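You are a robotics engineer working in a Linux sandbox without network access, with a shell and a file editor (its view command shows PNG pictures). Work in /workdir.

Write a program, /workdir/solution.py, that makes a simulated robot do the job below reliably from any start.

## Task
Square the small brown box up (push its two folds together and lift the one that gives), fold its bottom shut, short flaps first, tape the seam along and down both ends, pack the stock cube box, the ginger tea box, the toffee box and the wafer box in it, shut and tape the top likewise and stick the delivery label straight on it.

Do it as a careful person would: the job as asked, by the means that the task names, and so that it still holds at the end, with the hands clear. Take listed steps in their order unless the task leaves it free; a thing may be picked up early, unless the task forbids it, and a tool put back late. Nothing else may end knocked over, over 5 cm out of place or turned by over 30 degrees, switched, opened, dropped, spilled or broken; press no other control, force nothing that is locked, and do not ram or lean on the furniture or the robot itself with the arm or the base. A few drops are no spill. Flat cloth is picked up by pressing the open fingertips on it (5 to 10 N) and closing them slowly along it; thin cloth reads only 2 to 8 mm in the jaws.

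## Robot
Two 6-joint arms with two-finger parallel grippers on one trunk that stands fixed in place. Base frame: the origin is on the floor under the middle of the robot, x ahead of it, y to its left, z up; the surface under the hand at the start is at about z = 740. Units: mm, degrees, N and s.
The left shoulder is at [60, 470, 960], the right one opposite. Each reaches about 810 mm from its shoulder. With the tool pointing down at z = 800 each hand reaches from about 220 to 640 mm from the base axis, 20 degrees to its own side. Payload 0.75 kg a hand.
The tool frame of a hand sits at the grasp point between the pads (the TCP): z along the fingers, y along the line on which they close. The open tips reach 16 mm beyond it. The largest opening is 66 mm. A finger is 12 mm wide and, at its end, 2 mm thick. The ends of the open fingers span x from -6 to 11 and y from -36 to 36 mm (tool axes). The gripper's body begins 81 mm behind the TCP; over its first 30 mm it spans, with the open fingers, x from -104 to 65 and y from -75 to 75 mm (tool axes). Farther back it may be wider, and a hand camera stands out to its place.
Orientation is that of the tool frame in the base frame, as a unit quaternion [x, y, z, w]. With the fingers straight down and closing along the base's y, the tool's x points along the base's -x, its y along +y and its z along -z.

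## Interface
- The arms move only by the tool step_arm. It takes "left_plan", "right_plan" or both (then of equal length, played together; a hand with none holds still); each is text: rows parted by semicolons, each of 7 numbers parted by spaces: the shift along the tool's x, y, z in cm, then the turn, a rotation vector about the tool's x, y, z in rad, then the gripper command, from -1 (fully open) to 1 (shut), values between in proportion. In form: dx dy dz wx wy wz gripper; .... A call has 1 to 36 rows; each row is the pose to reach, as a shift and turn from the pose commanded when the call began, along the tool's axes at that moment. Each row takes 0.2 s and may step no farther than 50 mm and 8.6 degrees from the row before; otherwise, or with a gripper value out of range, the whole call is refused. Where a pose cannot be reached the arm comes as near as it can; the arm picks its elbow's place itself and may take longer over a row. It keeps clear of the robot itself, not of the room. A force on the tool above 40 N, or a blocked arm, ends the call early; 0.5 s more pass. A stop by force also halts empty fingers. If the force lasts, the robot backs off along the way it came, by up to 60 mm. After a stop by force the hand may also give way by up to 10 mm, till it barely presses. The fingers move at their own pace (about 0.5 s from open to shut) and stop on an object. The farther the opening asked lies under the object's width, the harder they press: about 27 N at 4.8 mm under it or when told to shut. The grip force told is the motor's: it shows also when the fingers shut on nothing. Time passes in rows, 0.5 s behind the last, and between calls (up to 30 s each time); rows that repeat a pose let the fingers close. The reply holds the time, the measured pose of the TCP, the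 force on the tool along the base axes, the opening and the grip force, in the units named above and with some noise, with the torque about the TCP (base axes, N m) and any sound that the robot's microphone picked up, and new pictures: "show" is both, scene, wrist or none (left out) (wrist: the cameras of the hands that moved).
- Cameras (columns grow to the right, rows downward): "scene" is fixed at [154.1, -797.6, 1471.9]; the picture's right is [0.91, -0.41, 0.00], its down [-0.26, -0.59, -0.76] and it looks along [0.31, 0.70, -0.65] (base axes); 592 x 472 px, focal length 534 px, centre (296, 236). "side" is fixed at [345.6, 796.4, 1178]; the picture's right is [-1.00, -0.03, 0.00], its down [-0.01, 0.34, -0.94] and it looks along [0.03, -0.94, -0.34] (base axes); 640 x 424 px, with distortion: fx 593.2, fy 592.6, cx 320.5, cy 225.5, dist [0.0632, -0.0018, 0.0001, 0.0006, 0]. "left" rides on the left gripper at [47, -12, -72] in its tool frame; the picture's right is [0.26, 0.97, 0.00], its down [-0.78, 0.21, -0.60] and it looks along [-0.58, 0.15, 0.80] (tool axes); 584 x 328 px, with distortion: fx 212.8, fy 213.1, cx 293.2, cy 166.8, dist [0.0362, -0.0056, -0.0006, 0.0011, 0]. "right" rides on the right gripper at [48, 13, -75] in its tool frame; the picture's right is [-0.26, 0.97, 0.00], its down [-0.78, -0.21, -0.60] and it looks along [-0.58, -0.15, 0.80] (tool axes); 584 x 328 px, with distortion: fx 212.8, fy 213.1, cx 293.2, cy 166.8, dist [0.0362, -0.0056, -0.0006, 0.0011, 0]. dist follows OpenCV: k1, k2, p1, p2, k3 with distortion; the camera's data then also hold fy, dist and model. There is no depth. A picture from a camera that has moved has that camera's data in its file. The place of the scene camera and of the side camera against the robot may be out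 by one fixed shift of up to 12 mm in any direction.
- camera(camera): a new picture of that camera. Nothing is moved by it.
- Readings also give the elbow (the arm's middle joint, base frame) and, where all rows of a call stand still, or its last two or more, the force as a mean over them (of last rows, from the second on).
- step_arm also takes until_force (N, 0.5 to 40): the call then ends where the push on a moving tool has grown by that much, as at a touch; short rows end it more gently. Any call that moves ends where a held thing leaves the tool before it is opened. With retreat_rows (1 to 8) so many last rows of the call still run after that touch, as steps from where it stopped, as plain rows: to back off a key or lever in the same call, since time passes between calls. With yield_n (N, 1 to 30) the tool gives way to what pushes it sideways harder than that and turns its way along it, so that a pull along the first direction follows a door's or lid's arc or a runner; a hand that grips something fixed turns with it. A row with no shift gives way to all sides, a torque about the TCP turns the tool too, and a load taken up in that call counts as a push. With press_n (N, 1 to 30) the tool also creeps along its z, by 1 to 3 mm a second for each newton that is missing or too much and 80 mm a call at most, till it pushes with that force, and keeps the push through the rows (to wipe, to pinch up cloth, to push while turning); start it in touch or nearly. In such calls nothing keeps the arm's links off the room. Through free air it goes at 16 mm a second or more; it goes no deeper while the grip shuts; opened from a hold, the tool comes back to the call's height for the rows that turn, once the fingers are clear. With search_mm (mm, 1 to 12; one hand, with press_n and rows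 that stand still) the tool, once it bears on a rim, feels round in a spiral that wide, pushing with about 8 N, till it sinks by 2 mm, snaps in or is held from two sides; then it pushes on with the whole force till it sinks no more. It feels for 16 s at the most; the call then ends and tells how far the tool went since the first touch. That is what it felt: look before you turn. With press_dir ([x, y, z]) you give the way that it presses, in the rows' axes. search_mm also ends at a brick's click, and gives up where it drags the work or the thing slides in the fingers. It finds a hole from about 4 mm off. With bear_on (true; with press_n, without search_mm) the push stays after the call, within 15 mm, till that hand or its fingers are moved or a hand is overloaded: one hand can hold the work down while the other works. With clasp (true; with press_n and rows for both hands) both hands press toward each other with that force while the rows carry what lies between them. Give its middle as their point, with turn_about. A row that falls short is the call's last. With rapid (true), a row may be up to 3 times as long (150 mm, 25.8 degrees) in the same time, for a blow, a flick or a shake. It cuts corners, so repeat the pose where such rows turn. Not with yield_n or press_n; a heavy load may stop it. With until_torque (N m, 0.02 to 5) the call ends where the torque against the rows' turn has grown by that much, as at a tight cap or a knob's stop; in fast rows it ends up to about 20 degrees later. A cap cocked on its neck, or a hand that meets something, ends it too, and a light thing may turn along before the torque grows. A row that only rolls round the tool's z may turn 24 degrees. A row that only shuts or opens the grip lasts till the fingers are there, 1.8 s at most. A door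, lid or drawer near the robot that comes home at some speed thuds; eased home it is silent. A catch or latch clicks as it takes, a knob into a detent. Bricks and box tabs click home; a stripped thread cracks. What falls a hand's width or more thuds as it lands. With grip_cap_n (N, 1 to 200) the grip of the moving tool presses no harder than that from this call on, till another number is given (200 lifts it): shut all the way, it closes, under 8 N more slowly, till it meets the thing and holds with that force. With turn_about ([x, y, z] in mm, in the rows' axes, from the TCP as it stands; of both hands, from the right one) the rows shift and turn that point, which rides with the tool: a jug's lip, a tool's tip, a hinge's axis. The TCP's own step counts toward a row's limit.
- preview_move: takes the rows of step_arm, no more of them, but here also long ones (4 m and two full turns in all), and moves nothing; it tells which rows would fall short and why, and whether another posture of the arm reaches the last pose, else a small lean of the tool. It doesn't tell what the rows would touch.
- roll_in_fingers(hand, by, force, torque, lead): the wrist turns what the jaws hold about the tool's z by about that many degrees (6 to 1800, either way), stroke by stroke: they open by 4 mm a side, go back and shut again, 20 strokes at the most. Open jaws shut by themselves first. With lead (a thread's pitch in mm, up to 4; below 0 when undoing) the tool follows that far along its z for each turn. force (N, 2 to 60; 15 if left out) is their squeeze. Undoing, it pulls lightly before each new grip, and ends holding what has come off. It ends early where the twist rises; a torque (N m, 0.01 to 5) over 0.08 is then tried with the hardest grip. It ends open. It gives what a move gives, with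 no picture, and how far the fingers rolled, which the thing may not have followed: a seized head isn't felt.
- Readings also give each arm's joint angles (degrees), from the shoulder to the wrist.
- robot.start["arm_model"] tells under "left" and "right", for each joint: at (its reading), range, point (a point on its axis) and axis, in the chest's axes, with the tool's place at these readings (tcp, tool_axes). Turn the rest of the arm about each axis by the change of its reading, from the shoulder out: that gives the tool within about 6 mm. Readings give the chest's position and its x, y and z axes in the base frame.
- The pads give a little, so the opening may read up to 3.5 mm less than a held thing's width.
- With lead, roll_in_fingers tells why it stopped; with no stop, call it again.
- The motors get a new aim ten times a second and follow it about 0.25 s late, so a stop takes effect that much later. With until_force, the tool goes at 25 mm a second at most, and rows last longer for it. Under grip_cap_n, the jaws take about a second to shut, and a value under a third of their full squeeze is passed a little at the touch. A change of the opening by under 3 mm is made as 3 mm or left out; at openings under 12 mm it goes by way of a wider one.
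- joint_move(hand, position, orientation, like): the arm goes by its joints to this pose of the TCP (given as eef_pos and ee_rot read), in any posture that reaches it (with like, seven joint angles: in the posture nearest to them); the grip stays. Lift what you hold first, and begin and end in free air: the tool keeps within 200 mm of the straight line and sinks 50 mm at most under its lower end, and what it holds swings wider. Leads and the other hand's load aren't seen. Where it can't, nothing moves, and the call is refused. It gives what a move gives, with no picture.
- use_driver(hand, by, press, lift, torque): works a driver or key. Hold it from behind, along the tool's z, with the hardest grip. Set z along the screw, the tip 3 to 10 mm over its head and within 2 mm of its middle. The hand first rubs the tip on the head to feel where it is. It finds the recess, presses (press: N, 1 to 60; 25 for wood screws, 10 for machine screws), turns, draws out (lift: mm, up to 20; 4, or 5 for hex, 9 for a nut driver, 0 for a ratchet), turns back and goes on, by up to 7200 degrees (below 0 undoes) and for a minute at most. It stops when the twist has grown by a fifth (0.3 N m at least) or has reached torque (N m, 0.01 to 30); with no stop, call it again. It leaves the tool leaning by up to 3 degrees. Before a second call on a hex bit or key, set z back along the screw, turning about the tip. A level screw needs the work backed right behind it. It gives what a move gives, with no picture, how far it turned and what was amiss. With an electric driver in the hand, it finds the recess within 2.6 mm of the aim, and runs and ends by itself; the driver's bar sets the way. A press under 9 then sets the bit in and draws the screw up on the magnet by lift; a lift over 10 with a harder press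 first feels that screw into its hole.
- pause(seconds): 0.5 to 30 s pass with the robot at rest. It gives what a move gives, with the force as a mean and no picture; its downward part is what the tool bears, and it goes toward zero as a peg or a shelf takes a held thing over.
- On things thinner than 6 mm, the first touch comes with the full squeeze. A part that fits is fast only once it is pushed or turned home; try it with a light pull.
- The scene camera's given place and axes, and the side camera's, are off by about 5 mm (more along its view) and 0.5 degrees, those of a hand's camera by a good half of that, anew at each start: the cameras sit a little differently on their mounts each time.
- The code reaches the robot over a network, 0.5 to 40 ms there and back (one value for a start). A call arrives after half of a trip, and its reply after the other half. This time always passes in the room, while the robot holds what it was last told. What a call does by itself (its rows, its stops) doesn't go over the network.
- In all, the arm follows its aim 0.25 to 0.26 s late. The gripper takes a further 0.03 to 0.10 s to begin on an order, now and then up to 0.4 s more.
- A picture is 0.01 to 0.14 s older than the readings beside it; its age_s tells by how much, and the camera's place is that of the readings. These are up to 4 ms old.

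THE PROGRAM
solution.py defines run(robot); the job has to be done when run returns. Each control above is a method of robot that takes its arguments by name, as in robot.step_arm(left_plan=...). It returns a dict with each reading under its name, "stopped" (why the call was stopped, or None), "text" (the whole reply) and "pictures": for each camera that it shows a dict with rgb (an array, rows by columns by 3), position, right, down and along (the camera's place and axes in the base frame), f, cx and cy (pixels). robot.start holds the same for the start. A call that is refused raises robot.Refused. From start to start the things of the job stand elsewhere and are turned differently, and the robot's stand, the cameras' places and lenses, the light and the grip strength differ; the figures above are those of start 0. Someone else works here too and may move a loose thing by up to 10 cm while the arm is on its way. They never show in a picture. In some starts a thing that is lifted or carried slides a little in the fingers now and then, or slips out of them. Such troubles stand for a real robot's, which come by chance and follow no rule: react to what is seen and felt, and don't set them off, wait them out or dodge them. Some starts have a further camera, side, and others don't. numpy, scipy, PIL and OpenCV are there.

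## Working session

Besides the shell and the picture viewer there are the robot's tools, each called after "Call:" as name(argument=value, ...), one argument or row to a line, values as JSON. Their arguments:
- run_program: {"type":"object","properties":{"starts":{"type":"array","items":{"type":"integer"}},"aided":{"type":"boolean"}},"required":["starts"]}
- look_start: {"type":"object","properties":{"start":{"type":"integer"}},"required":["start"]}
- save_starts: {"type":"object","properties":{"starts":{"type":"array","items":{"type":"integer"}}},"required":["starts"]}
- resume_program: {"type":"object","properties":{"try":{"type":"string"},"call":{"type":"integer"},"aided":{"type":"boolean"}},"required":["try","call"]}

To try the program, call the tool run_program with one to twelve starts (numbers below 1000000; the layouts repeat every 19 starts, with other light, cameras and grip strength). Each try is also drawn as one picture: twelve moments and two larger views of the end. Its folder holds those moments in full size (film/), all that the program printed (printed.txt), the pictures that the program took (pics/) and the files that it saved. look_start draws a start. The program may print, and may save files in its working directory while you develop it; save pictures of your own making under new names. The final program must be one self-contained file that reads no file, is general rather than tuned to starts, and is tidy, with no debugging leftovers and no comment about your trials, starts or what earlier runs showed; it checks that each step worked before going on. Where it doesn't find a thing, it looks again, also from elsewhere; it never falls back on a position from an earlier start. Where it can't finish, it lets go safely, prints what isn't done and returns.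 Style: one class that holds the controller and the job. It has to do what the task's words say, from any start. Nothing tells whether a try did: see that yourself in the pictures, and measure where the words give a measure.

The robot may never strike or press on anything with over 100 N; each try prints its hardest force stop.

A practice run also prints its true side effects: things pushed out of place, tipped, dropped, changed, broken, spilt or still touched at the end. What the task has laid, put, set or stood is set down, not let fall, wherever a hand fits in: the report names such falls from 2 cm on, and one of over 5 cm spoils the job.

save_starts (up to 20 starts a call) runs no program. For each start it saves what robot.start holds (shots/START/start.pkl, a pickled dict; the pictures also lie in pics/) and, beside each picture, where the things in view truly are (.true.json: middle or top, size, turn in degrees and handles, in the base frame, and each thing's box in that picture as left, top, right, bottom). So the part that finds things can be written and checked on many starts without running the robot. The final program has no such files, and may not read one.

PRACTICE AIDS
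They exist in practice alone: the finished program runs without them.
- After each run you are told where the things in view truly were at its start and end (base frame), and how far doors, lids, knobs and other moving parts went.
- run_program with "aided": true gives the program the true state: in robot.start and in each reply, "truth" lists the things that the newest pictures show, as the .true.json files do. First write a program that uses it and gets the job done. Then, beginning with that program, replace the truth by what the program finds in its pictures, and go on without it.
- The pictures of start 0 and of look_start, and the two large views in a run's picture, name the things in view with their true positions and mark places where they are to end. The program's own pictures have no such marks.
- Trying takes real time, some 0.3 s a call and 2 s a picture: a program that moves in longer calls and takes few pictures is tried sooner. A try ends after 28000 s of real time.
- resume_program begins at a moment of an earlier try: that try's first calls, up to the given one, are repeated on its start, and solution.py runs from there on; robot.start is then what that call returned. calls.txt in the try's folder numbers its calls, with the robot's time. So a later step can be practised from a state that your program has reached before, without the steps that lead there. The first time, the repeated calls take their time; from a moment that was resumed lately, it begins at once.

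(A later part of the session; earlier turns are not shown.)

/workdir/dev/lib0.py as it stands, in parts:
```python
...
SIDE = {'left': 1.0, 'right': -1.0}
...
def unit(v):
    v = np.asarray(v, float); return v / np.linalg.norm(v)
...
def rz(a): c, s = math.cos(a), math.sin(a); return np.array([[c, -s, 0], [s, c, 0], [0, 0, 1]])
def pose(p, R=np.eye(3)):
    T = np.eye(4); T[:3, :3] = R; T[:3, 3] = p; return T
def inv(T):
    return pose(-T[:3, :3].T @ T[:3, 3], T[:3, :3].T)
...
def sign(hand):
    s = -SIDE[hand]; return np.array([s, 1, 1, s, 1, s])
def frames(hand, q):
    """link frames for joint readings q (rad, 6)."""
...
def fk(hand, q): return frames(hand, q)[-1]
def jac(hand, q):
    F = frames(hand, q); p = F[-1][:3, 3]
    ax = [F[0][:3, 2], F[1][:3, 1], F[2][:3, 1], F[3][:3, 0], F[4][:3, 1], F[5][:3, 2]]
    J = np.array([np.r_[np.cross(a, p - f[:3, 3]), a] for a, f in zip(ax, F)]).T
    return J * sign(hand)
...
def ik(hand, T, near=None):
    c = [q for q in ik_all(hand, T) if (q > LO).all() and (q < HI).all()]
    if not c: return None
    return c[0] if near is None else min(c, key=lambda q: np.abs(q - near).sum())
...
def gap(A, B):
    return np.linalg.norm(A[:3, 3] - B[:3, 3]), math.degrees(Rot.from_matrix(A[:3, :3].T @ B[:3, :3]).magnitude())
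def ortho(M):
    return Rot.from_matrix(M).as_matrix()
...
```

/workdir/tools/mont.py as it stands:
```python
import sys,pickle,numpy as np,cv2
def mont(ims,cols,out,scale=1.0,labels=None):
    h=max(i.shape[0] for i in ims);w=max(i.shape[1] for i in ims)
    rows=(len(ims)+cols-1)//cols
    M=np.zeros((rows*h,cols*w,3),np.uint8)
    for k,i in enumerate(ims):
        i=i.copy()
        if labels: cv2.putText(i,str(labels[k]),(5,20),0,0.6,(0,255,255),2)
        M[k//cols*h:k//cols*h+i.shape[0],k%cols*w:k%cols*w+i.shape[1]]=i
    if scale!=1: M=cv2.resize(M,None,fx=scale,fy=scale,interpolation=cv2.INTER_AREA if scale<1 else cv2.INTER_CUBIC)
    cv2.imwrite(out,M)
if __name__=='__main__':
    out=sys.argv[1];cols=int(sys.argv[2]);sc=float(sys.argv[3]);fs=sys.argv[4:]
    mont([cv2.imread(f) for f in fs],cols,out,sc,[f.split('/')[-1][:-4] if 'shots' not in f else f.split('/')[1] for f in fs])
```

```bash
cd /workdir && cat > tools/sag.py <<'E'
import sys,pickle; sys.path.insert(0,'dev')
from lib0 import *
np.set_printoptions(precision=3,suppress=True,linewidth=160)
def gfeat(h,q):
    # torque (N m) per joint for 1 N at a few points
    F=frames(h,q); ax=[F[0][:3,2],F[1][:3,1],F[2][:3,1],F[3][:3,0],F[4][:3,1],F[5][:3,2]]
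    pts=[(1,F[2][:3,3]),(2,F[4][:3,3]),(5,F[5][:3,3]-100*F[5][:3,2]),(5,F[5][:3,3]-100*F[5][:3,2]+100*F[5][:3,0])]
    G=np.zeros((6,len(pts)))
    for k,(l,p) in enumerate(pts):
        for j in range(l+1): G[j,k]=ax[j]@np.cross(p-F[j][:3,3],[0,0,-1])/1000
    return G*sign(h)[:,None]
if __name__=='__main__':
  for run in ['004_start4','004_start9','004_start14']:
    L=pickle.load(open(f'runs/{run}/log.pkl','rb'))
    for h in SIDE:
        E=[];TT=[];G=[]
        for a,l in zip(L[:-1],L[1:]):
            if l['what']=='cam' and l['name']==h:
                r=a['r'];q=np.radians(np.delete(r[h+'_joint angles'],2));qc=ik(h,a['cmd'][h],q)
                J=jac(h,q);J[:3]/=1000
                E.append(np.degrees(q-qc));TT.append(J.T@np.r_[r[h+'_mean force'],r[h+'_wrist_torque']]);G.append(gfeat(h,q))
        E=np.array(E);TT=np.array(TT);G=np.array(G)
        print(run,h)
        for j in range(6):
            cols={0:[],1:[0,1,2],2:[1,2],3:[2,3],4:[2,3],5:[3]}[j]
            A=np.c_[TT[:,j],G[:,j,cols]];x=np.linalg.lstsq(A,E[:,j],rcond=None)[0]
            print(j,'err sd %.2f max %.2f tau sd %.2f max %.2f'%(E[:,j].std(),abs(E[:,j]).max(),TT[:,j].std(),abs(TT[:,j]).max()),'kp %.0f'%(57.3/x[0]),x,'res %.3f'%(A@x-E[:,j]).std())
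E
python3 tools/sag.py; python3 tools/mont.py view/a.png 3 0.9 runs/004_start14/{004,007,010,013,137}_*.png runs/004_start14/{282,281,263,260}_*.png
```

```text
004_start4 left
0 err sd 0.13 max 0.27 tau sd 0.45 max 1.02 kp 3426 [0.017] res 0.128
1 err sd 0.94 max 2.71 tau sd 0.49 max 1.34 kp 65 [ 0.882 -5.875 -7.852 11.087] res 0.797
2 err sd 0.42 max 1.25 tau sd 1.08 max 1.96 kp 188 [ 0.304  2.896 -1.193] res 0.212
3 err sd 0.37 max 1.14 tau sd 0.14 max 0.36 kp 156 [ 0.368  5.495 -2.319] res 0.338
4 err sd 0.30 max 0.66 tau sd 0.78 max 1.56 kp 22568 [ 0.003 -0.902  0.706] res 0.300
5 err sd 0.36 max 1.08 tau sd 0.03 max 0.06 kp 67 [0.855 2.178] res 0.345
004_start4 right
0 err sd 0.19 max 0.38 tau sd 0.43 max 1.21 kp 701 [0.082] res 0.192
1 err sd 0.91 max 2.55 tau sd 0.40 max 1.17 kp 101 [ 0.569 -3.378 -6.423  9.476] res 0.841
2 err sd 0.49 max 1.66 tau sd 1.24 max 1.75 kp 160 [ 0.358 -0.095  1.428] res 0.213
3 err sd 0.28 max 0.52 tau sd 0.17 max 0.39 kp 336 [ 0.171  6.146 -0.993] res 0.188
4 err sd 0.24 max 0.50 tau sd 0.79 max 1.51 kp -401 [-0.143  6.596 -1.839] res 0.168
5 err sd 0.27 max 0.54 tau sd 0.02 max 0.07 kp 59 [ 0.979 -1.356] res 0.264
004_start9 left
0 err sd 0.16 max 0.28 tau sd 0.51 max 1.46 kp 576 [0.099] res 0.148
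1 err sd 0.88 max 2.83 tau sd 0.55 max 1.37 kp 511 [  0.112 -12.5     6.951   0.202] res 0.801
2 err sd 0.47 max 1.22 tau sd 1.26 max 2.17 kp 184 [ 0.312  1.952 -0.648] res 0.245
3 err sd 0.45 max 1.73 tau sd 0.15 max 0.31 kp -172 [-0.334  6.485 -1.186] res 0.391
4 err sd 0.30 max 0.68 tau sd 0.89 max 1.94 kp -637 [-0.09   3.027 -0.709] res 0.280
5 err sd 0.42 max 2.01 tau sd 0.03 max 0.06 kp 17 [ 3.465 -0.029] res 0.402
004_start9 right
0 err sd 0.18 max 0.35 tau sd 0.38 max 0.90 kp 3281 [0.017] res 0.178
1 err sd 0.91 max 2.54 tau sd 0.40 max 0.97 kp 87 [ 0.661 -4.098 -1.88   4.721] res 0.847
2 err sd 0.46 max 1.20 tau sd 1.24 max 1.85 kp 172 [0.333 0.251 0.867] res 0.198
3 err sd 0.29 max 0.58 tau sd 0.17 max 0.31 kp -721 [-0.079  6.06  -0.73 ] res 0.193
4 err sd 0.29 max 0.67 tau sd 0.83 max 1.37 kp -599 [-0.096  7.259 -1.69 ] res 0.233
5 err sd 0.32 max 1.44 tau sd 0.03 max 0.06 kp 9 [6.584 0.043] res 0.276
004_start14 left
0 err sd 0.17 max 0.32 tau sd 0.59 max 1.49 kp 1147 [0.05] res 0.162
1 err sd 1.00 max 3.07 tau sd 0.49 max 1.15 kp -255 [ -0.225 -14.377  15.301  -6.603] res 0.919
2 err sd 0.45 max 1.20 tau sd 1.38 max 2.19 kp 218 [ 0.263  1.988 -0.503] res 0.248
3 err sd 0.25 max 0.63 tau sd 0.16 max 0.33 kp -243 [-0.236  5.691 -0.863] res 0.181
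4 err sd 0.28 max 0.59 tau sd 1.10 max 1.84 kp -1584 [-0.036  0.028  0.902] res 0.269
5 err sd 0.23 max 0.58 tau sd 0.03 max 0.06 kp 22 [2.592 0.302] res 0.222
004_start14 right
0 err sd 0.14 max 0.29 tau sd 0.39 max 0.96 kp 555 [0.103] res 0.138
1 err sd 0.89 max 2.69 tau sd 0.36 max 0.99 kp 69 [ 0.825 -7.377  9.132 -5.27 ] res 0.827
2 err sd 0.40 max 1.00 tau sd 1.18 max 1.82 kp 179 [ 0.319 -1.129  2.246] res 0.159
3 err sd 0.28 max 0.51 tau sd 0.15 max 0.29 kp -470 [-0.122  5.765 -0.773] res 0.185
4 err sd 0.28 max 0.70 tau sd 0.77 max 1.31 kp -326 [-0.176  4.665 -1.298] res 0.218
5 err sd 0.29 max 0.90 tau sd 0.02 max 0.05 kp 15 [ 3.95  -0.776] res 0.274
```

```bash
cd /workdir && cat > tools/plot.py <<'E'
import numpy as np,cv2
COL=[(200,0,0),(0,0,220),(0,150,0),(0,150,200),(180,0,180),(160,160,0),(0,0,0),(120,120,120)]
def panel(series,title='',w=440,h=300,line=False):
    im=np.full((h,w,3),255,np.uint8)
    series=[(np.asarray(x,float),np.asarray(y,float)) for x,y in series]
    X=np.concatenate([s[0] for s in series]);Y=np.concatenate([s[1] for s in series])
    x0,x1,y0,y1=np.nanmin(X),np.nanmax(X)+1e-9,np.nanmin(Y),np.nanmax(Y)+1e-9
    f=lambda x,y:(int(45+(x-x0)/(x1-x0)*(w-55)),int(h-20-(y-y0)/(y1-y0)*(h-40)))
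    for k in range(5):
        x=x0+(x1-x0)*k/4;y=y0+(y1-y0)*k/4
        cv2.line(im,f(x,y0),f(x,y1),(225,)*3);cv2.line(im,f(x0,y),f(x1,y),(225,)*3)
        cv2.putText(im,'%.4g'%round(x,2),(f(x,y0)[0]-22,h-5),0,.38,(0,0,0));cv2.putText(im,'%.4g'%round(y,2),(2,f(x0,y)[1]+4),0,.38,(0,0,0))
    for c,(x,y) in enumerate(series):
        P=[f(a,b) for a,b in zip(x,y) if np.isfinite(b)]
        for p in P: cv2.circle(im,p,2,COL[c%8],-1)
        if line and P: cv2.polylines(im,[np.array(P)],False,COL[c%8])
    cv2.putText(im,title,(50,13),0,.45,(0,0,0));return im
E
cat > tools/sag2.py <<'E'
import sys; sys.path.insert(0,'tools')
from sag import *; from plot import *; from mont import mont
E=[];TT=[];G=[];D=[]
for run in ['004_start4','004_start9','004_start14']:
    L=pickle.load(open(f'runs/{run}/log.pkl','rb'))
    for h in SIDE:
        pq=None
        for a,l in zip(L[:-1],L[1:]):
            if l['what']=='cam' and l['name']==h:
                r=a['r'];q=np.radians(np.delete(r[h+'_joint angles'],2));qc=ik(h,a['cmd'][h],q)
                J=jac(h,q);J[:3]/=1000
                if pq is not None:
                    E.append(np.degrees(q-qc));TT.append(J.T@np.r_[r[h+'_mean force'],r[h+'_wrist_torque']]);G.append(gfeat(h,q)@[10,5,7,1.4]);D.append(np.degrees(qc-pq))
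                pq=qc
E,TT,G,D=map(np.array,(E,TT,G,D));P=[]
for j in range(6):
    s=D[:,j]>0; x=G[:,j] if j else D[:,j]
    P.append(panel([(x[s],E[s,j]),(x[~s],E[~s,j])],'err vs g %d'%j,h=240))
    P.append(panel([(x[s],TT[s,j]),(x[~s],TT[~s,j])],'tau vs g %d'%j,h=240))
mont(P,4,'view/a.png')
E
python3 tools/sag2.py
```

```text
(no output)
```

View /workdir/view/a.png

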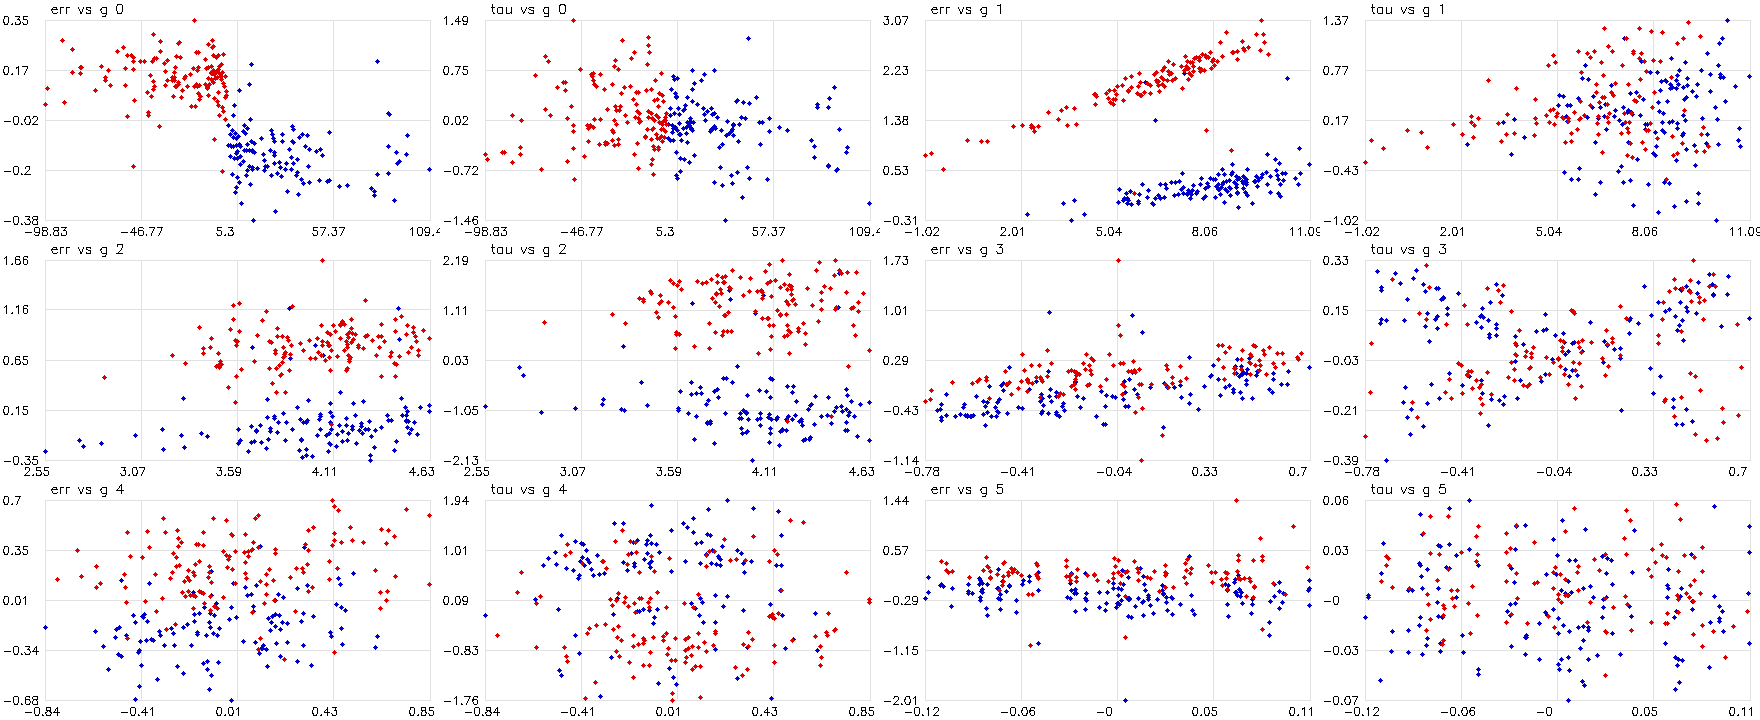

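```bash
cd /workdir && cat > tools/pnp.py <<'E'
import sys,pickle; sys.path.insert(0,'dev'); sys.path.insert(0,'tools')
from lib0 import *
from scipy.optimize import least_squares
from scipy.ndimage import map_coordinates
from mont import mont
np.set_printoptions(precision=2,suppress=True,linewidth=170)
def campose(p): return pose(p['position'],ortho(np.column_stack([p['right'],p['down'],p['along']])))
def proj(p,C,X):
    P=(np.atleast_2d(X)-C[:3,3])@C[:3,:3]; z=np.maximum(P[:,2],5); x=P[:,0]/z;y=P[:,1]/z
    k1,k2,p1,p2,_=p.get('dist',[0]*5); r=np.minimum(x*x+y*y,4); s=1+k1*r+k2*r*r
    return np.c_[p['f']*(x*s+2*p1*x*y+p2*(r+2*x*x))+p['cx']-.5,p.get('fy',p['f'])*(y*s+p1*(r+2*y*y)+2*p2*x*y)+p['cy']-.5]
def rays(p,C,uv):
    K=np.array([[p['f'],0,p['cx']-.5],[0,p.get('fy',p['f']),p['cy']-.5],[0,0,1]])
    x=cv2.undistortPoints(np.array(uv,float).reshape(-1,1,2),K,np.array(p.get('dist',[0.]*5),float)).reshape(-1,2)
    return np.c_[x,np.ones(len(x))]@C[:3,:3].T
def onz(p,C,uv,z):
    d=rays(p,C,uv);return C[:3,3]+d*((z-C[2,3])/d[:,2])[:,None]
def bump(C,x): return pose(C[:3,3]+x[:3],Rot.from_rotvec(x[3:]/300).as_matrix()@C[:3,:3])
def flat_edges(d):
    x0,x1,a,b,x2,x3=d
    E=[([x0,a,7.2],[x0,52,7.2]),([x0,-52,7.2],[x0,-a,7.2]),([x0+8,-a,7.4],[146,-a,12.2]),([154,-b,12.5],[x1,-b,12.5]),([x1,-b,12.5],[x1,-53,12.5]),([x1,53,12.5],[x1,b,12.5]),([x3,-47,12.5],[x3,47,12.5]),([x1,b,12.5],[154,b,12.5]),([146,a,12.2],[x0+8,a,7.4])]
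    P=[];D=[];I=[]
    for k,((A,B),n) in enumerate(zip(E,[8,8,16,24,8,8,10,24,16])):
        A,B=np.array(A),np.array(B);s=(np.arange(n)+.7)/(n+.4)
        P.append(A+s[:,None]*(B-A));D.append(np.tile(unit(B-A),(n,1)));I+= [k]*n
    return np.vstack(P),np.vstack(D),np.array(I)
D0=np.array([1,368,124,128,0,370.])
def tf(T,P): return np.asarray(P)@T[:3,:3].T+T[:3,3]
def search(p,C,P,Dv,feat,free,w):
    u=proj(p,C,P);t=proj(p,C,P+Dv)-u;t/=np.linalg.norm(t,axis=1)[:,None];n=np.c_[-t[:,1],t[:,0]]
    s=np.arange(-w-1,w+1.01,.5);U=u[:,None]+s[None,:,None]*n[:,None]
    f=map_coordinates(feat,[U[...,1],U[...,0]],order=1);ok=map_coordinates(free,[U[...,1],U[...,0]],order=0)>0
    g=(f[:,:-2]-f[:,2:])*(ok[:,:-2]&ok[:,2:]);k=g[:,1:-1].argmax(1)+1;i=np.arange(len(P))
    a,b,c=g[i,k-1],g[i,k],g[i,k+1];off=s[k+1]+.5*np.clip(.5*(a-c)/(a-2*b+c-1e-9),-1,1)
    good=(b>12)&ok[:,len(s)//2]&(a>0)&(c>0)
    return u+off[:,None]*n,n,good
def fingers(ims):
    I=np.array(ims).max(3);m=np.percentile(I,60,axis=0)<75
    m[:95]=0
    return m
def flatpose(L):
    T={}
    for l in L:
        for t in l['r'].get('truth') or []: T.setdefault(t['name'],t)
    loc={'':(110,0),' left wall':(75,0),' back wall':(260,0),' right wall':(295,0),' left top flap':(75,85),' left bottom flap':(75,-85),' right top flap':(295,85),' right bottom flap':(295,-85),' front top flap':(110,88.7),' front bottom flap':(110,-88.7),' back top flap':(260,88.7),' back bottom flap':(260,-88.7)}
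    A=np.array([v for k,v in loc.items() if 'small brown box'+k in T]);B=np.array([T['small brown box'+k]['centre'][:2] for k in loc if 'small brown box'+k in T])
    a=A-A.mean(0);b=B-B.mean(0);y=math.atan2((a[:,0]*b[:,1]-a[:,1]*b[:,0]).sum(),(a*b).sum())
    return pose(np.r_[B.mean(0)-rz(y)[:2,:2]@A.mean(0),740],rz(y)),T
if __name__=='__main__':
  out={}
  for run in sys.argv[1:]:
    L=pickle.load(open(f'runs/{run}/log.pkl','rb'));B,T=flatpose(L);P,Dv,I=flat_edges(D0);P=tf(B,P);Dv=Dv@B[:3,:3].T
    for h in SIDE:
        V=[(a,l) for a,l in zip(L[:-1],L[1:]) if l['what']=='cam' and l['name']==h][:40]
        m=fingers([l['r']['pictures'][h]['rgb'] for a,l in V]);free=1-cv2.dilate(m.astype(np.uint8),np.ones((9,9)));free[:2]=0;free[-2:]=0;free[:,:2]=0;free[:,-2:]=0
        cv2.imwrite(f'view/mask_{run}_{h}.png',m.astype(np.uint8)*255)
        res=[];ims=[]
        for a,l in V:
            p=l['r']['pictures'][h];C0=campose(p);C=C0.copy();im=p['rgb'].astype(np.float32)
            for w,sg in [(40,2),(30,1.5),(15,1),(6,.7),(3,.5),(2,.5)]:
                feat=cv2.GaussianBlur(np.clip(im[...,0]-im[...,2],10,70)*3 if w>4 else im[...,0]-.5*im[...,2],(0,0),sg)
                u,n,g=search(p,C,P,Dv,feat,free,w)
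                f=lambda x:np.r_[((proj(p,bump(C,x),P[g])-u[g])*n[g]).sum(1),x*(.15 if w>10 else .01)]
                s=least_squares(f,np.zeros(6),loss='soft_l1' if w>20 else 'cauchy',f_scale=max(w/10,.4));C=bump(C,s.x)
            r=s.fun[:-6];inl=abs(r)<1;gi=np.where(g)[0][inl]
            q=np.radians(np.delete(a['r'][h+'_joint angles'],2))
            res.append(dict(q=q,qc=ik(h,a['cmd'][h],q),C0=C0,C=C,idx=gi,u=u[gi],n=n[gi],rms=r[inl].std(),frac=inl.mean(),p={k:v for k,v in p.items() if k!='rgb'},k=l['n']))
            v=p['rgb'][:,:,::-1].copy()
            for x in proj(p,C0,P): cv2.circle(v,tuple(np.clip(x,-99,999).round().astype(int)),1,(0,0,255),-1)
            for x in proj(p,C,P): cv2.circle(v,tuple(np.clip(x,-99,999).round().astype(int)),1,(0,255,0),-1)
            ims.append(v)
        print(run,h,[(len(r['idx']),round(float(r['rms']),2)) for r in res][:14],np.array([r['frac'] for r in res]).round(1))
        out[run,h]=dict(B=B,views=res)
  mont(ims[:9],3,'view/a.png');pickle.dump(out,open('view/pnp.pkl','wb'))
E
python3 tools/pnp.py 004_start4 004_start9 004_start14
```

```text
004_start4 left [(89, 0.2), (42, 0.3), (98, 0.28), (61, 0.32), (106, 0.19), (91, 0.28), (83, 0.23), (83, 0.2), (45, 0.31), (99, 0.19), (64, 0.36), (84, 0.15), (46, 0.27), (50, 0.27)] [1.  0.8 1.  0.8 1.  1.  0.9 0.9 0.7 1.  0.9 0.9 0.7 0.7 0.8 1.  0.9 1.  0.8 1.  0.7 1.  0.7 0.8 0.7 1.  0.8 0.7 1.  1.  0.8 1.  0.8 1.  1.  0.8 1.  0.7 0.7 1. ]
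004_start4 right [(96, 0.2), (98, 0.27), (116, 0.15), (90, 0.18), (60, 0.29), (80, 0.13), (53, 0.21), (89, 0.26), (59, 0.35), (64, 0.35), (69, 0.26), (48, 0.27), (90, 0.38), (74, 0.39)] [1.  1.  1.  0.9 1.  1.  0.9 1.  0.7 0.8 1.  0.8 1.  0.9 1.  1.  1.  0.8 1.  1.  0.9 0.9 1.  1.  1.  1.  1.  1.  1.  1.  1.  1.  0.9 1.  1.  1.  1.  1.  0.9 1. ]
004_start9 left [(82, 0.15), (75, 0.17), (55, 0.29), (97, 0.2), (111, 0.19), (95, 0.21), (106, 0.17), (95, 0.25), (95, 0.24), (107, 0.22), (92, 0.22), (112, 0.21), (64, 0.3), (92, 0.15)] [1.  1.  0.8 0.9 1.  1.  1.  1.  1.  1.  0.9 1.  0.8 0.9 1.  0.9 1.  1.  0.9 0.8 0.8 1.  1.  1.  1.  0.8 1.  1.  1.  0.9 0.8 0.8 1.  0.9 0.6 1.  1.  1.  0.8 1. ]
004_start9 right [(99, 0.25), (96, 0.24), (91, 0.13), (114, 0.28), (85, 0.22), (89, 0.31), (100, 0.21), (65, 0.32), (107, 0.31), (87, 0.35), (78, 0.38), (80, 0.26), (87, 0.28), (100, 0.33)] [1.  0.9 0.9 1.  0.9 1.  1.  0.7 0.9 0.9 0.9 1.  1.  1.  1.  0.9 0.9 0.9 0.9 1.  0.9 1.  1.  1.  1.  1.  1.  0.9 0.8 0.9 1.  1.  1.  0.9 0.9 0.9 1.  0.9 0.8 0.9]
004_start14 left [(84, 0.15), (75, 0.22), (99, 0.26), (100, 0.17), (99, 0.17), (85, 0.15), (101, 0.16), (90, 0.18), (88, 0.21), (93, 0.17), (89, 0.21), (83, 0.25), (113, 0.3), (105, 0.27)] [1.  1.  1.  0.9 1.  0.9 1.  0.9 0.9 1.  1.  0.9 1.  1.  1.  1.  0.8 1.  0.9 1.  1.  0.8 0.9 0.9 1.  1.  0.9 1.  1.  0.9 0.9 0.9 0.9 1.  1.  1.  1.  0.9 1.  1. ]
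004_start14 right [(103, 0.27), (99, 0.28), (86, 0.22), (105, 0.32), (85, 0.23), (89, 0.29), (90, 0.3), (72, 0.17), (98, 0.28), (94, 0.34), (83, 0.44), (99, 0.26), (107, 0.26), (84, 0.26)] [1.  1.  0.9 1.  0.9 0.9 1.  1.  0.9 0.9 0.9 1.  1.  0.9 0.9 1.  0.9 0.9 0.9 0.9 1.  0.9 1.  1.  1.  1.  1.  1.  0.9 1.  0.8 0.9 1.  1.  1.  1.  0.9 1.  1.  1. ]
```

View /workdir/view/a.png

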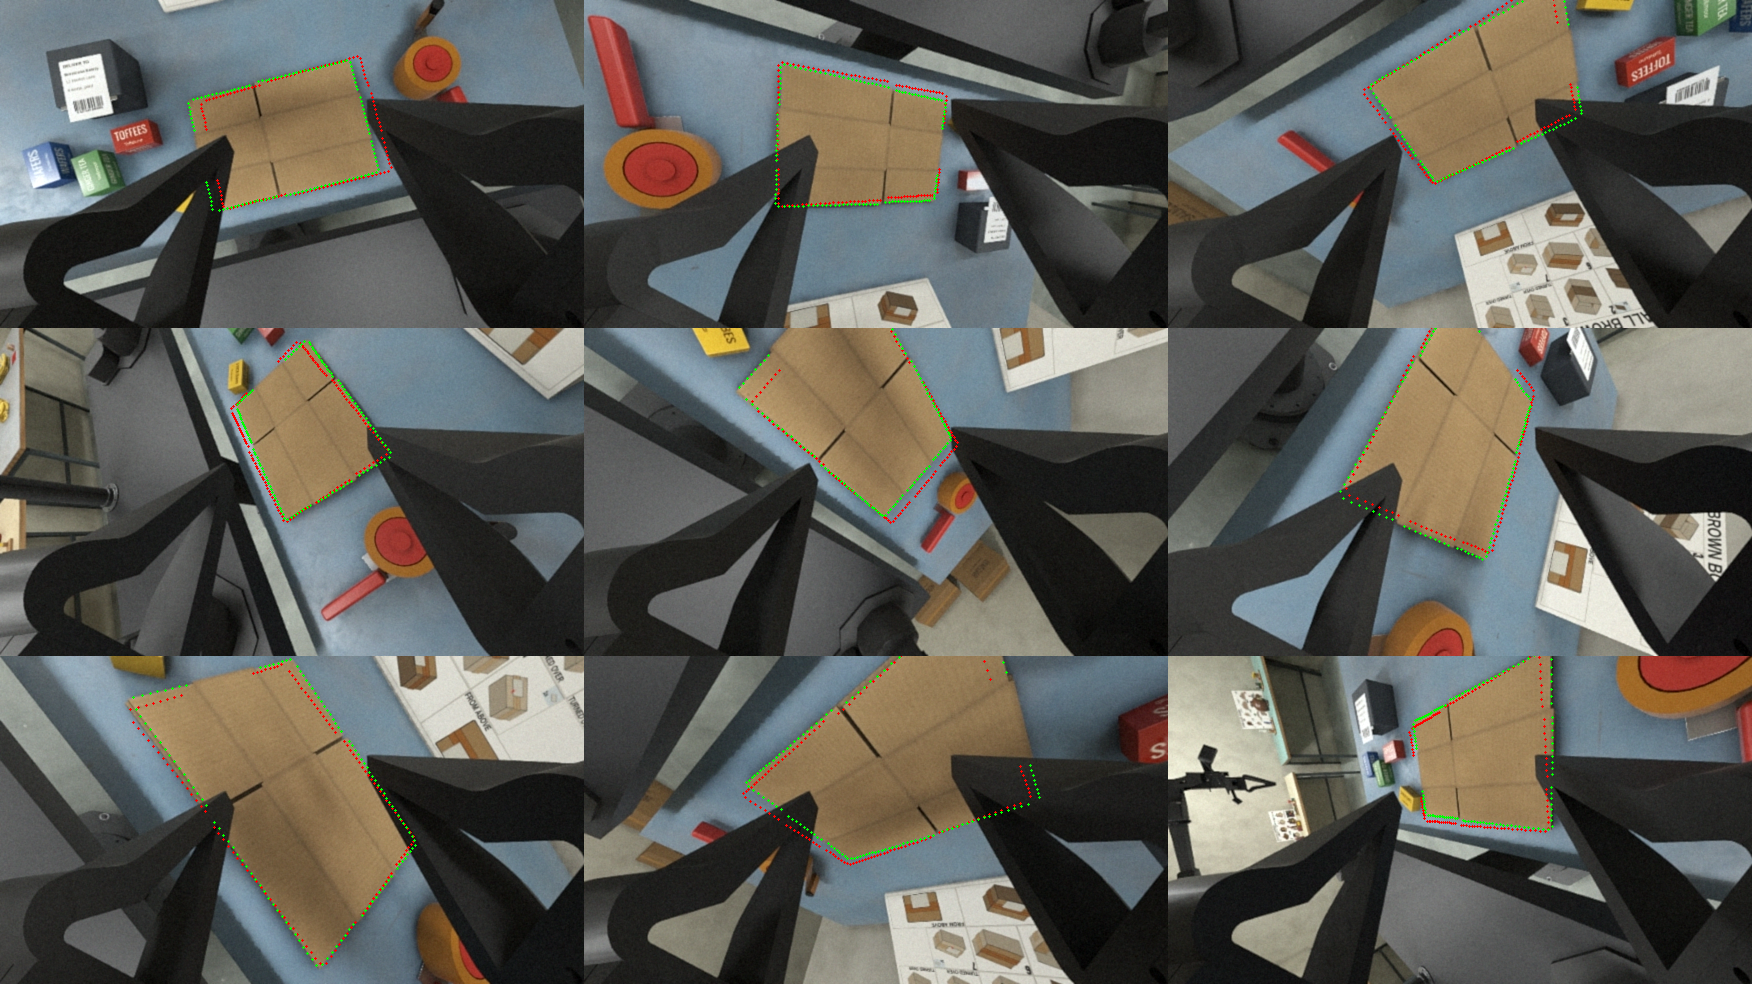

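```bash
cd /workdir && cat > tools/fitarm.py <<'E'
import sys; sys.path.insert(0,'tools')
from pnp import *; from sag import gfeat; from plot import panel
out=pickle.load(open('view/pnp.pkl','rb'))
PN=[]
for (run,h),d in out.items():
    V=[v for v in d['views'] if v['frac']>.88 and len(v['idx'])>65];B=d['B']
    X=np.mean([inv(fk(h,v['q']))@v['C0'] for v in V],0);X[:3,:3]=ortho(X[:3,:3])
    for v in V:
        v['q']=ik(h,v['C0']@inv(X),v['q']);v['g']=gfeat(h,v['q'])@[10,5,7,1.4]
    def cam(v,x):
        q=v['q']+np.radians(x[:6]+x[12:18]*v['g']/[1,7,4,.6,.6,.1]+x[18:24]*np.tanh(v['g']/[1,.2,.2,.05,.05,.02]))
        return fk(h,q)@X@pose(x[6:9],Rot.from_rotvec(np.radians(x[9:12])).as_matrix())
    def f(x,w):
        P=tf(B,flat_edges(D0+x[24:30])[0]);r=[]
        for v in V:
            p=dict(v['p']);p['f']+=x[30];p['fy']+=x[30];p['cx']+=x[31];p['cy']+=x[32]
            r.append(((proj(p,cam(v,x),P[v['idx']])-v['u'])*v['n']).sum(1))
        return np.r_[np.concatenate(r),x*w]
    for w2 in (100,.5):
        w=np.r_[[.05]*6,[.2]*3,[1.5]*3,[w2]*12,[.3]*6,[.5]*3]
        s=least_squares(f,np.zeros(33),args=(w,),loss='soft_l1');x=s.x
        print(run,h,len(V),'rms %.2f'%s.fun[:-33].std(),'off',x[:6],'cam',x[6:12])
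    print('    comp',x[12:18],'back',x[18:24],'dims',x[24:30],'intr',x[30:])
    R=[];E=[]
    for v in V:
        Xc=X@pose(x[6:9],Rot.from_rotvec(np.radians(x[9:12])).as_matrix())
        q=ik(h,v['C']@inv(Xc),v['q']);R.append(np.degrees(q-v['q']) if q is not None else np.full(6,np.nan))
        E.append([*(cam(v,x)@inv(Xc))[:3,3]-fk(h,v['q'])[:3,3],gap(cam(v,x)@inv(Xc),fk(h,v['q']))[1]])
    print('    tcp err mean',np.mean(E,0),'sd',np.std(E,0))
    PN.append((np.array([v['g'] for v in V]),np.array(R)-x[:6],np.array([v['q'] for v in V])))
mont([panel([((g if j else q)[:,j],np.clip(r[:,j],-4,4)) for g,r,q in PN],str(j)) for j in range(6)],3,'view/a.png')
E
time python3 tools/fitarm.py
```

```text
004_start4 left 20 rms 1.52 off [ 1.435 -0.    -0.477 -1.317 -3.414  4.809] cam [ 2.718  1.299 -3.521  0.29  -0.114 -0.139]
004_start4 left 20 rms 1.31 off [ 1.201 -1.727  0.728 -1.335 -3.427  4.731] cam [ 3.057  1.021 -8.19   0.343 -0.041 -0.09 ]
    comp [ 0.     0.979 -0.115  0.189  0.333  1.048] back [ 0.    -0.017  0.007  0.186 -0.061 -0.581] dims [-2.485 -9.363 -0.507 -2.303 -0.    -9.298] intr [2.048 2.09  0.526]
    tcp err mean [-9.705 -2.082 -1.392  4.802] sd [7.878 7.823 5.82  0.492]
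004_start4 right 24 rms 0.34 off [-0.844 -0.449  0.407  2.551 -0.031 -0.791] cam [ 0.731 -2.93   3.607 -0.187 -0.108 -0.096]
004_start4 right 24 rms 0.33 off [-0.896 -0.528  0.328  2.554 -0.037 -0.841] cam [ 0.845 -2.884  3.529 -0.185 -0.121 -0.108]
    comp [-0.     0.03   0.115  0.015 -0.05  -0.174] back [ 0.     0.044  0.003 -0.007  0.002  0.023] dims [ 0.562 -1.039 -0.004 -0.739 -0.     0.163] intr [-0.62   0.525 -0.371]
    tcp err mean [-2.149 -0.795  0.069  2.587] sd [2.409 2.269 3.868 0.202]
004_start9 left 29 rms 0.34 off [-0.041  0.336 -0.294 -1.411  1.997  1.358] cam [-0.818 -5.399  0.474 -0.026 -0.156 -0.102]
004_start9 left 29 rms 0.33 off [-0.023  0.586 -0.012 -1.389  1.997  1.351] cam [-0.793 -5.665  1.224 -0.057 -0.17  -0.112]
    comp [ 0.    -0.152 -0.394 -0.021 -0.003  0.019] back [-0.     0.006 -0.     0.009  0.006 -0.007] dims [-0.997 -2.579 -0.387 -0.8    0.    -2.304] intr [-0.156  0.057  0.124]
    tcp err mean [ 0.88   4.16  -3.153  2.464] sd [4.085 3.05  2.344 0.279]
004_start9 right 32 rms 0.90 off [ 1.47   0.012  0.065  1.089 -3.536 -2.108] cam [-2.486 -1.255 -4.739 -0.003  0.221  0.207]
004_start9 right 32 rms 0.88 off [ 1.196  1.638  0.586  1.103 -3.524 -2.377] cam [-2.107 -0.931 -4.801  0.059  0.16   0.155]
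    comp [-0.     1.066 -0.293  0.487  0.105 -0.313] back [-0.    -2.222  0.006 -0.066  0.015  0.116] dims [ 0.197 -7.807 -2.498 -3.009  0.    -5.973] intr [ 2.489 -1.123  0.648]
    tcp err mean [ 1.012 10.927 -5.108  4.262] sd [7.461 7.273 3.907 0.735]
004_start14 left 29 rms 0.31 off [ 0.338  0.217 -0.259 -1.481  0.728  0.334] cam [ 1.955 -2.207 -3.189 -0.265  0.145  0.07 ]
004_start14 left 29 rms 0.30 off [ 0.362  0.348 -0.266 -1.481  0.732  0.363] cam [ 1.98  -2.3   -2.984 -0.269  0.149  0.071]
    comp [ 0.    -0.066 -0.072 -0.031 -0.029  0.092] back [ 0.     0.003 -0.003  0.002  0.018 -0.062] dims [ 0.471 -2.007 -0.425 -1.17   0.    -1.617] intr [-0.02   0.119  0.045]
    tcp err mean [-0.373 -0.489 -1.107  1.568] sd [2.288 1.778 2.417 0.125]
004_start14 right 36 rms 0.52 off [-1.15  -0.058  0.02   0.098  1.804 -2.996] cam [-0.736  1.383  2.563 -0.055 -0.013  0.001]
004_start14 right 36 rms 0.49 off [-0.948  0.419 -0.033  0.117  1.81  -2.804] cam [-0.837  0.712  2.594 -0.059  0.011  0.021]
    comp [-0.    -0.315 -0.192 -0.331 -0.144  0.252] back [ 0.    -0.063 -0.     0.059  0.007 -0.121] dims [ 2.444  3.007  0.68  -0.52   0.     4.691] intr [-0.685  1.108 -0.58 ]
    tcp err mean [ 1.025 -5.361  1.911  2.628] sd [3.683 4.075 1.853 0.296]
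real	0m26.171s
user	0m49.046s
sys	0m0.182s
```

View /workdir/view/a.png

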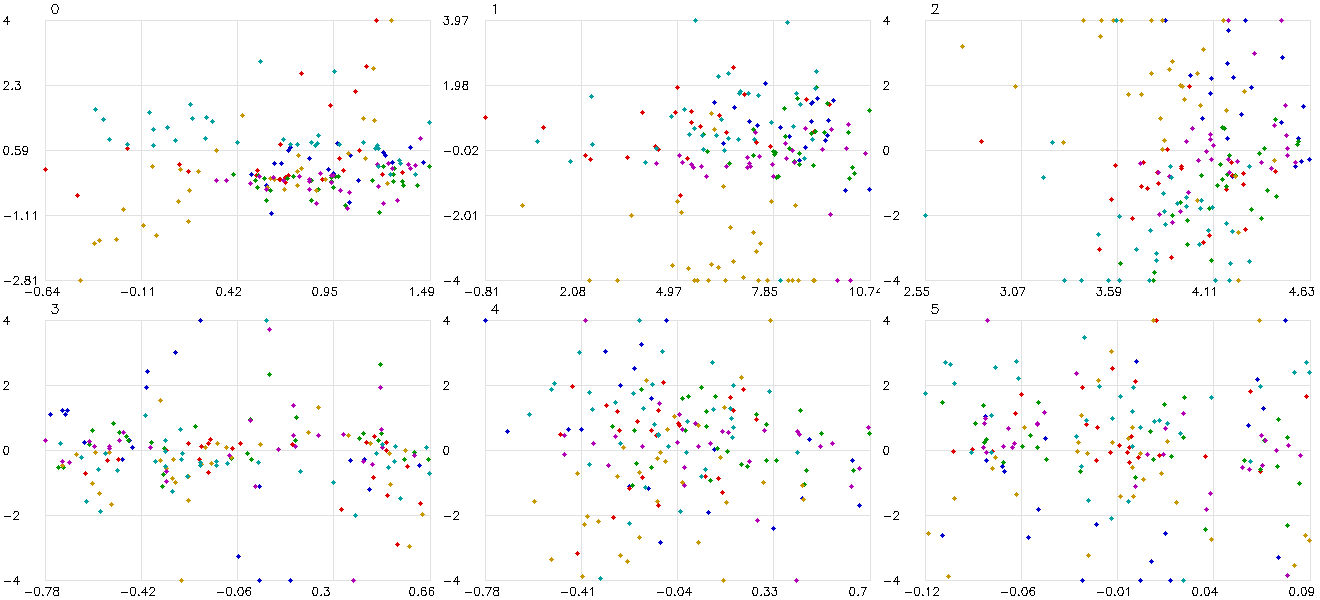

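```bash
cd /workdir && cat > tools/fitarm2.py <<'E'
import sys; sys.path.insert(0,'tools')
from pnp import *; from sag import gfeat; from plot import panel
out=pickle.load(open('view/pnp.pkl','rb'));SAVE={}
np.set_printoptions(precision=2,suppress=True,linewidth=200)
for (run,h),d in out.items():
    V=[v for v in d['views'] if v['frac']>.88 and len(v['idx'])>65];B=d['B']
    X=np.mean([inv(fk(h,v['q']))@v['C0'] for v in V],0);X[:3,:3]=ortho(X[:3,:3])
    for v in V:
        v['q']=ik(h,v['C0']@inv(X),v['q']);v['g']=gfeat(h,v['q'])@[10,5,7,1.4]
    qm=np.mean([v['q'] for v in V],0)
    S=pose([60,470*SIDE[h],960])
    def cam(v,x):
        q=v['q']+np.radians(x[:6]+x[18:24]*(v['q']-qm)+x[30:36]*v['g']/[1,7,4,.6,.6,.1])
        return S@pose(x[12:15],Rot.from_rotvec(np.radians(x[15:18])).as_matrix())@inv(S)@fk(h,q)@pose(x[6:9])@X@pose([0,0,0],Rot.from_rotvec(np.radians(x[9:12])).as_matrix())
    def f(x,w):
        P=tf(B,flat_edges(D0+x[24:30])[0]);r=[]
        for v in V:
            r.append(((proj(v['p'],cam(v,x),P[v['idx']])-v['u'])*v['n']).sum(1))
        return np.r_[np.concatenate(r),x*w]
    print(run,h,len(V),X[:3,3],Rot.from_matrix(X[:3,:3]).as_rotvec(degrees=True))
    for wb,wr,wg,wc in ((.05,100,100,100),(.05,.5,100,100),(.05,100,.5,100),(.05,100,100,.5)):
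        w=np.r_[[.05]*6,[.2]*3,[1.5]*3,[wb]*3,[wr]*3,[wg]*6,[.3]*6,[wc]*6]
        s=least_squares(f,np.zeros(36),args=(w,),loss='soft_l1');x=s.x
        print('  rms %.3f'%s.fun[:-36].std(),'off',x[:6],'cam',x[6:12],'base',x[12:15],x[15:18] if wr<1 else x[18:24] if wg<1 else x[30:] if wc<1 else x[24:30])
        if (run,h) not in SAVE: SAVE[run,h]=(x,X)
pickle.dump(SAVE,open('view/cal.pkl','wb'))
E
export OMP_NUM_THREADS=1; time python3 tools/fitarm2.py
```

```text
004_start4 left 20 [ 46.74 -13.84 -75.38] [-31.2  -24.03  72.5 ]
  rms 1.466 off [ 0.66  0.52 -0.81 -1.32 -3.4   4.07] cam [ 3.29  0.65 -4.82  0.2  -0.16 -0.15] base [-10.55  -0.43   0.76] [ 1.22 -1.04  0.41 -0.81 -0.   -0.95]
  rms 1.433 off [ 0.62  0.42 -0.76 -1.35 -3.41  3.91] cam [ 3.79  0.89 -5.17  0.19 -0.15 -0.15] base [-9.53  1.05 -0.31] [-0.25  0.44 -0.01]
  rms 1.238 off [ 0.64 -1.88  0.83 -1.26 -3.33  4.29] cam [ 5.93  0.44 -6.13  0.03 -0.29 -0.25] base [-5.43  1.38 -3.24] [ 1.86  2.45  1.52 -0.04  0.87 -0.07]
  rms 1.380 off [ 0.73 -0.61 -0.32 -1.32 -3.4   4.15] cam [ 3.49  0.89 -4.21  0.26 -0.21 -0.19] base [-8.07 -4.01 -0.12] [-0.    0.45  0.18  0.22  0.12  0.13]
004_start4 right 24 [ 49.64  12.84 -75.55] [-25.73 -33.4  100.88]
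  rms 0.352 off [-0.88 -0.39  0.38  2.55 -0.03 -0.78] cam [-0.03  0.59  4.35 -0.21 -0.18 -0.15] base [-0.21  0.72  0.43] [-0.07 -2.35 -0.26 -0.99 -0.   -1.1 ]
  rms 0.331 off [-0.96 -0.41  0.38  2.53 -0.03 -0.89] cam [-0.08  0.62  4.61 -0.22 -0.21 -0.17] base [0.29 0.45 1.48] [ 0.16  0.26 -0.01]
  rms 0.350 off [-0.84 -0.58  0.53  2.55  0.   -0.75] cam [-0.02  0.43  3.64 -0.2  -0.16 -0.13] base [ 1.    1.24 -0.8 ] [ 0.1   0.23  0.06 -0.    0.05 -0.03]
  rms 0.338 off [-0.85 -0.53  0.51  2.56 -0.03 -0.76] cam [-0.09  0.67  4.15 -0.18 -0.19 -0.15] base [0.56 0.88 0.53] [-0.    0.12 -0.03  0.05  0.02 -0.14]
004_start9 left 29 [ 46.8  -13.9  -75.42] [-31.17 -23.99  72.33]
  rms 0.281 off [ 0.48  0.13 -0.14 -1.39  2.03  1.8 ] cam [ 3.53 -1.6   3.56  0.   -0.32 -0.22] base [ 6.86 -0.15 -1.77] [ 0.78 -1.57 -0.59 -1.09 -0.   -1.37]
  rms 0.274 off [ 0.41 -0.16 -0.07 -1.39  2.02  1.71] cam [ 3.14 -1.55  4.19  0.04 -0.29 -0.2 ] base [ 6.83 -0.56 -0.08] [ 0.19  0.31 -0.01]
  rms 0.274 off [ 0.5   0.05 -0.05 -1.4   2.07  1.83] cam [ 3.58 -1.63  3.45 -0.01 -0.33 -0.22] base [ 7.42 -0.7  -1.64] [ 0.11  0.01 -0.   -0.02  0.09  0.01]
  rms 0.278 off [ 0.48  0.32  0.03 -1.38  2.02  1.79] cam [ 3.44 -1.61  3.9  -0.01 -0.31 -0.21] base [ 6.54  0.32 -1.26] [ 0.   -0.08 -0.25 -0.01  0.02  0.01]
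004_start9 right 32 [ 49.57  12.79 -75.48] [-25.72 -33.41 100.75]
  rms 0.417 off [-0.19  0.29 -0.75  1.05 -3.46 -3.8 ] cam [ 3.01 -0.58  2.34 -0.07 -0.02  0.01] base [-16.41   0.32  -0.52] [-1.09 -2.89 -0.17 -0.78  0.   -1.13]
  rms 0.413 off [-0.23  0.2  -0.74  1.05 -3.46 -3.86] cam [ 2.92 -0.71  2.48 -0.06 -0.02  0.01] base [-15.99   0.68   0.53] [-0.03  0.21 -0.  ]
  rms 0.406 off [-0.18  0.37 -1.01  1.06 -3.37 -3.77] cam [ 3.2  -0.55  2.62 -0.07 -0.01  0.01] base [-17.17  -0.65   0.29] [ 0.08  0.1   0.27 -0.05  0.09  0.  ]
  rms 0.402 off [-0.21  0.67 -0.62  1.04 -3.46 -3.82] cam [ 3.08 -0.54  2.62 -0.1  -0.02  0.  ] base [-17.56  -0.18   0.06] [-0.   -0.28 -0.34 -0.05  0.02  0.08]
004_start14 left 29 [ 46.86 -13.89 -75.36] [-31.19 -24.    72.33]
  rms 0.290 off [ 0.58  0.16 -0.21 -1.47  0.73  0.54] cam [ 3.89  0.92 -1.22 -0.23  0.09  0.03] base [ 2.81  1.14 -0.34] [ 0.05 -2.48 -0.46 -1.21  0.   -2.05]
  rms 0.282 off [ 0.53 -0.07 -0.14 -1.47  0.73  0.46] cam [ 3.67  1.13 -0.8  -0.21  0.09  0.03] base [3.07 0.83 0.74] [ 0.12  0.25 -0.01]
  rms 0.288 off [ 0.58  0.18 -0.19 -1.47  0.71  0.53] cam [ 3.77  0.93 -1.13 -0.23  0.09  0.03] base [ 2.85  0.78 -0.45] [-0.05 -0.08 -0.08 -0.01 -0.03  0.01]
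  rms 0.289 off [ 0.59  0.16 -0.05 -1.46  0.73  0.55] cam [ 3.9   0.96 -1.25 -0.23  0.08  0.03] base [ 3.02  1.27 -0.36] [ 0.   -0.01 -0.16 -0.    0.01  0.01]
004_start14 right 36 [ 49.6   12.72 -75.49] [-25.71 -33.41 100.79]
  rms 0.383 off [-0.28  0.34  0.01  0.17  1.78 -2.11] cam [-1.63 -2.21  0.02  0.01  0.04  0.06] base [6.31 3.36 1.95] [-1.68 -2.83  0.05 -0.93  0.   -1.2 ]
  rms 0.367 off [-0.17  0.48 -0.    0.19  1.78 -1.99] cam [-1.77 -2.18  0.11  0.02  0.06  0.07] base [5.58 3.36 0.67] [-0.1  -0.47 -0.  ]
  rms 0.381 off [-0.28  0.3  -0.02  0.18  1.8  -2.1 ] cam [-1.51 -2.14 -0.09 -0.    0.04  0.06] base [6.36 3.13 1.73] [-0.02  0.07  0.05 -0.01  0.03  0.02]
  rms 0.373 off [-0.28  0.37  0.18  0.17  1.8  -2.1 ] cam [-1.49 -2.08 -0.02 -0.03  0.04  0.06] base [6.04 2.87 1.67] [-0.   -0.06 -0.24 -0.09  0.02  0.05]
real	1m36.126s
user	1m34.460s
sys	0m0.282s
```

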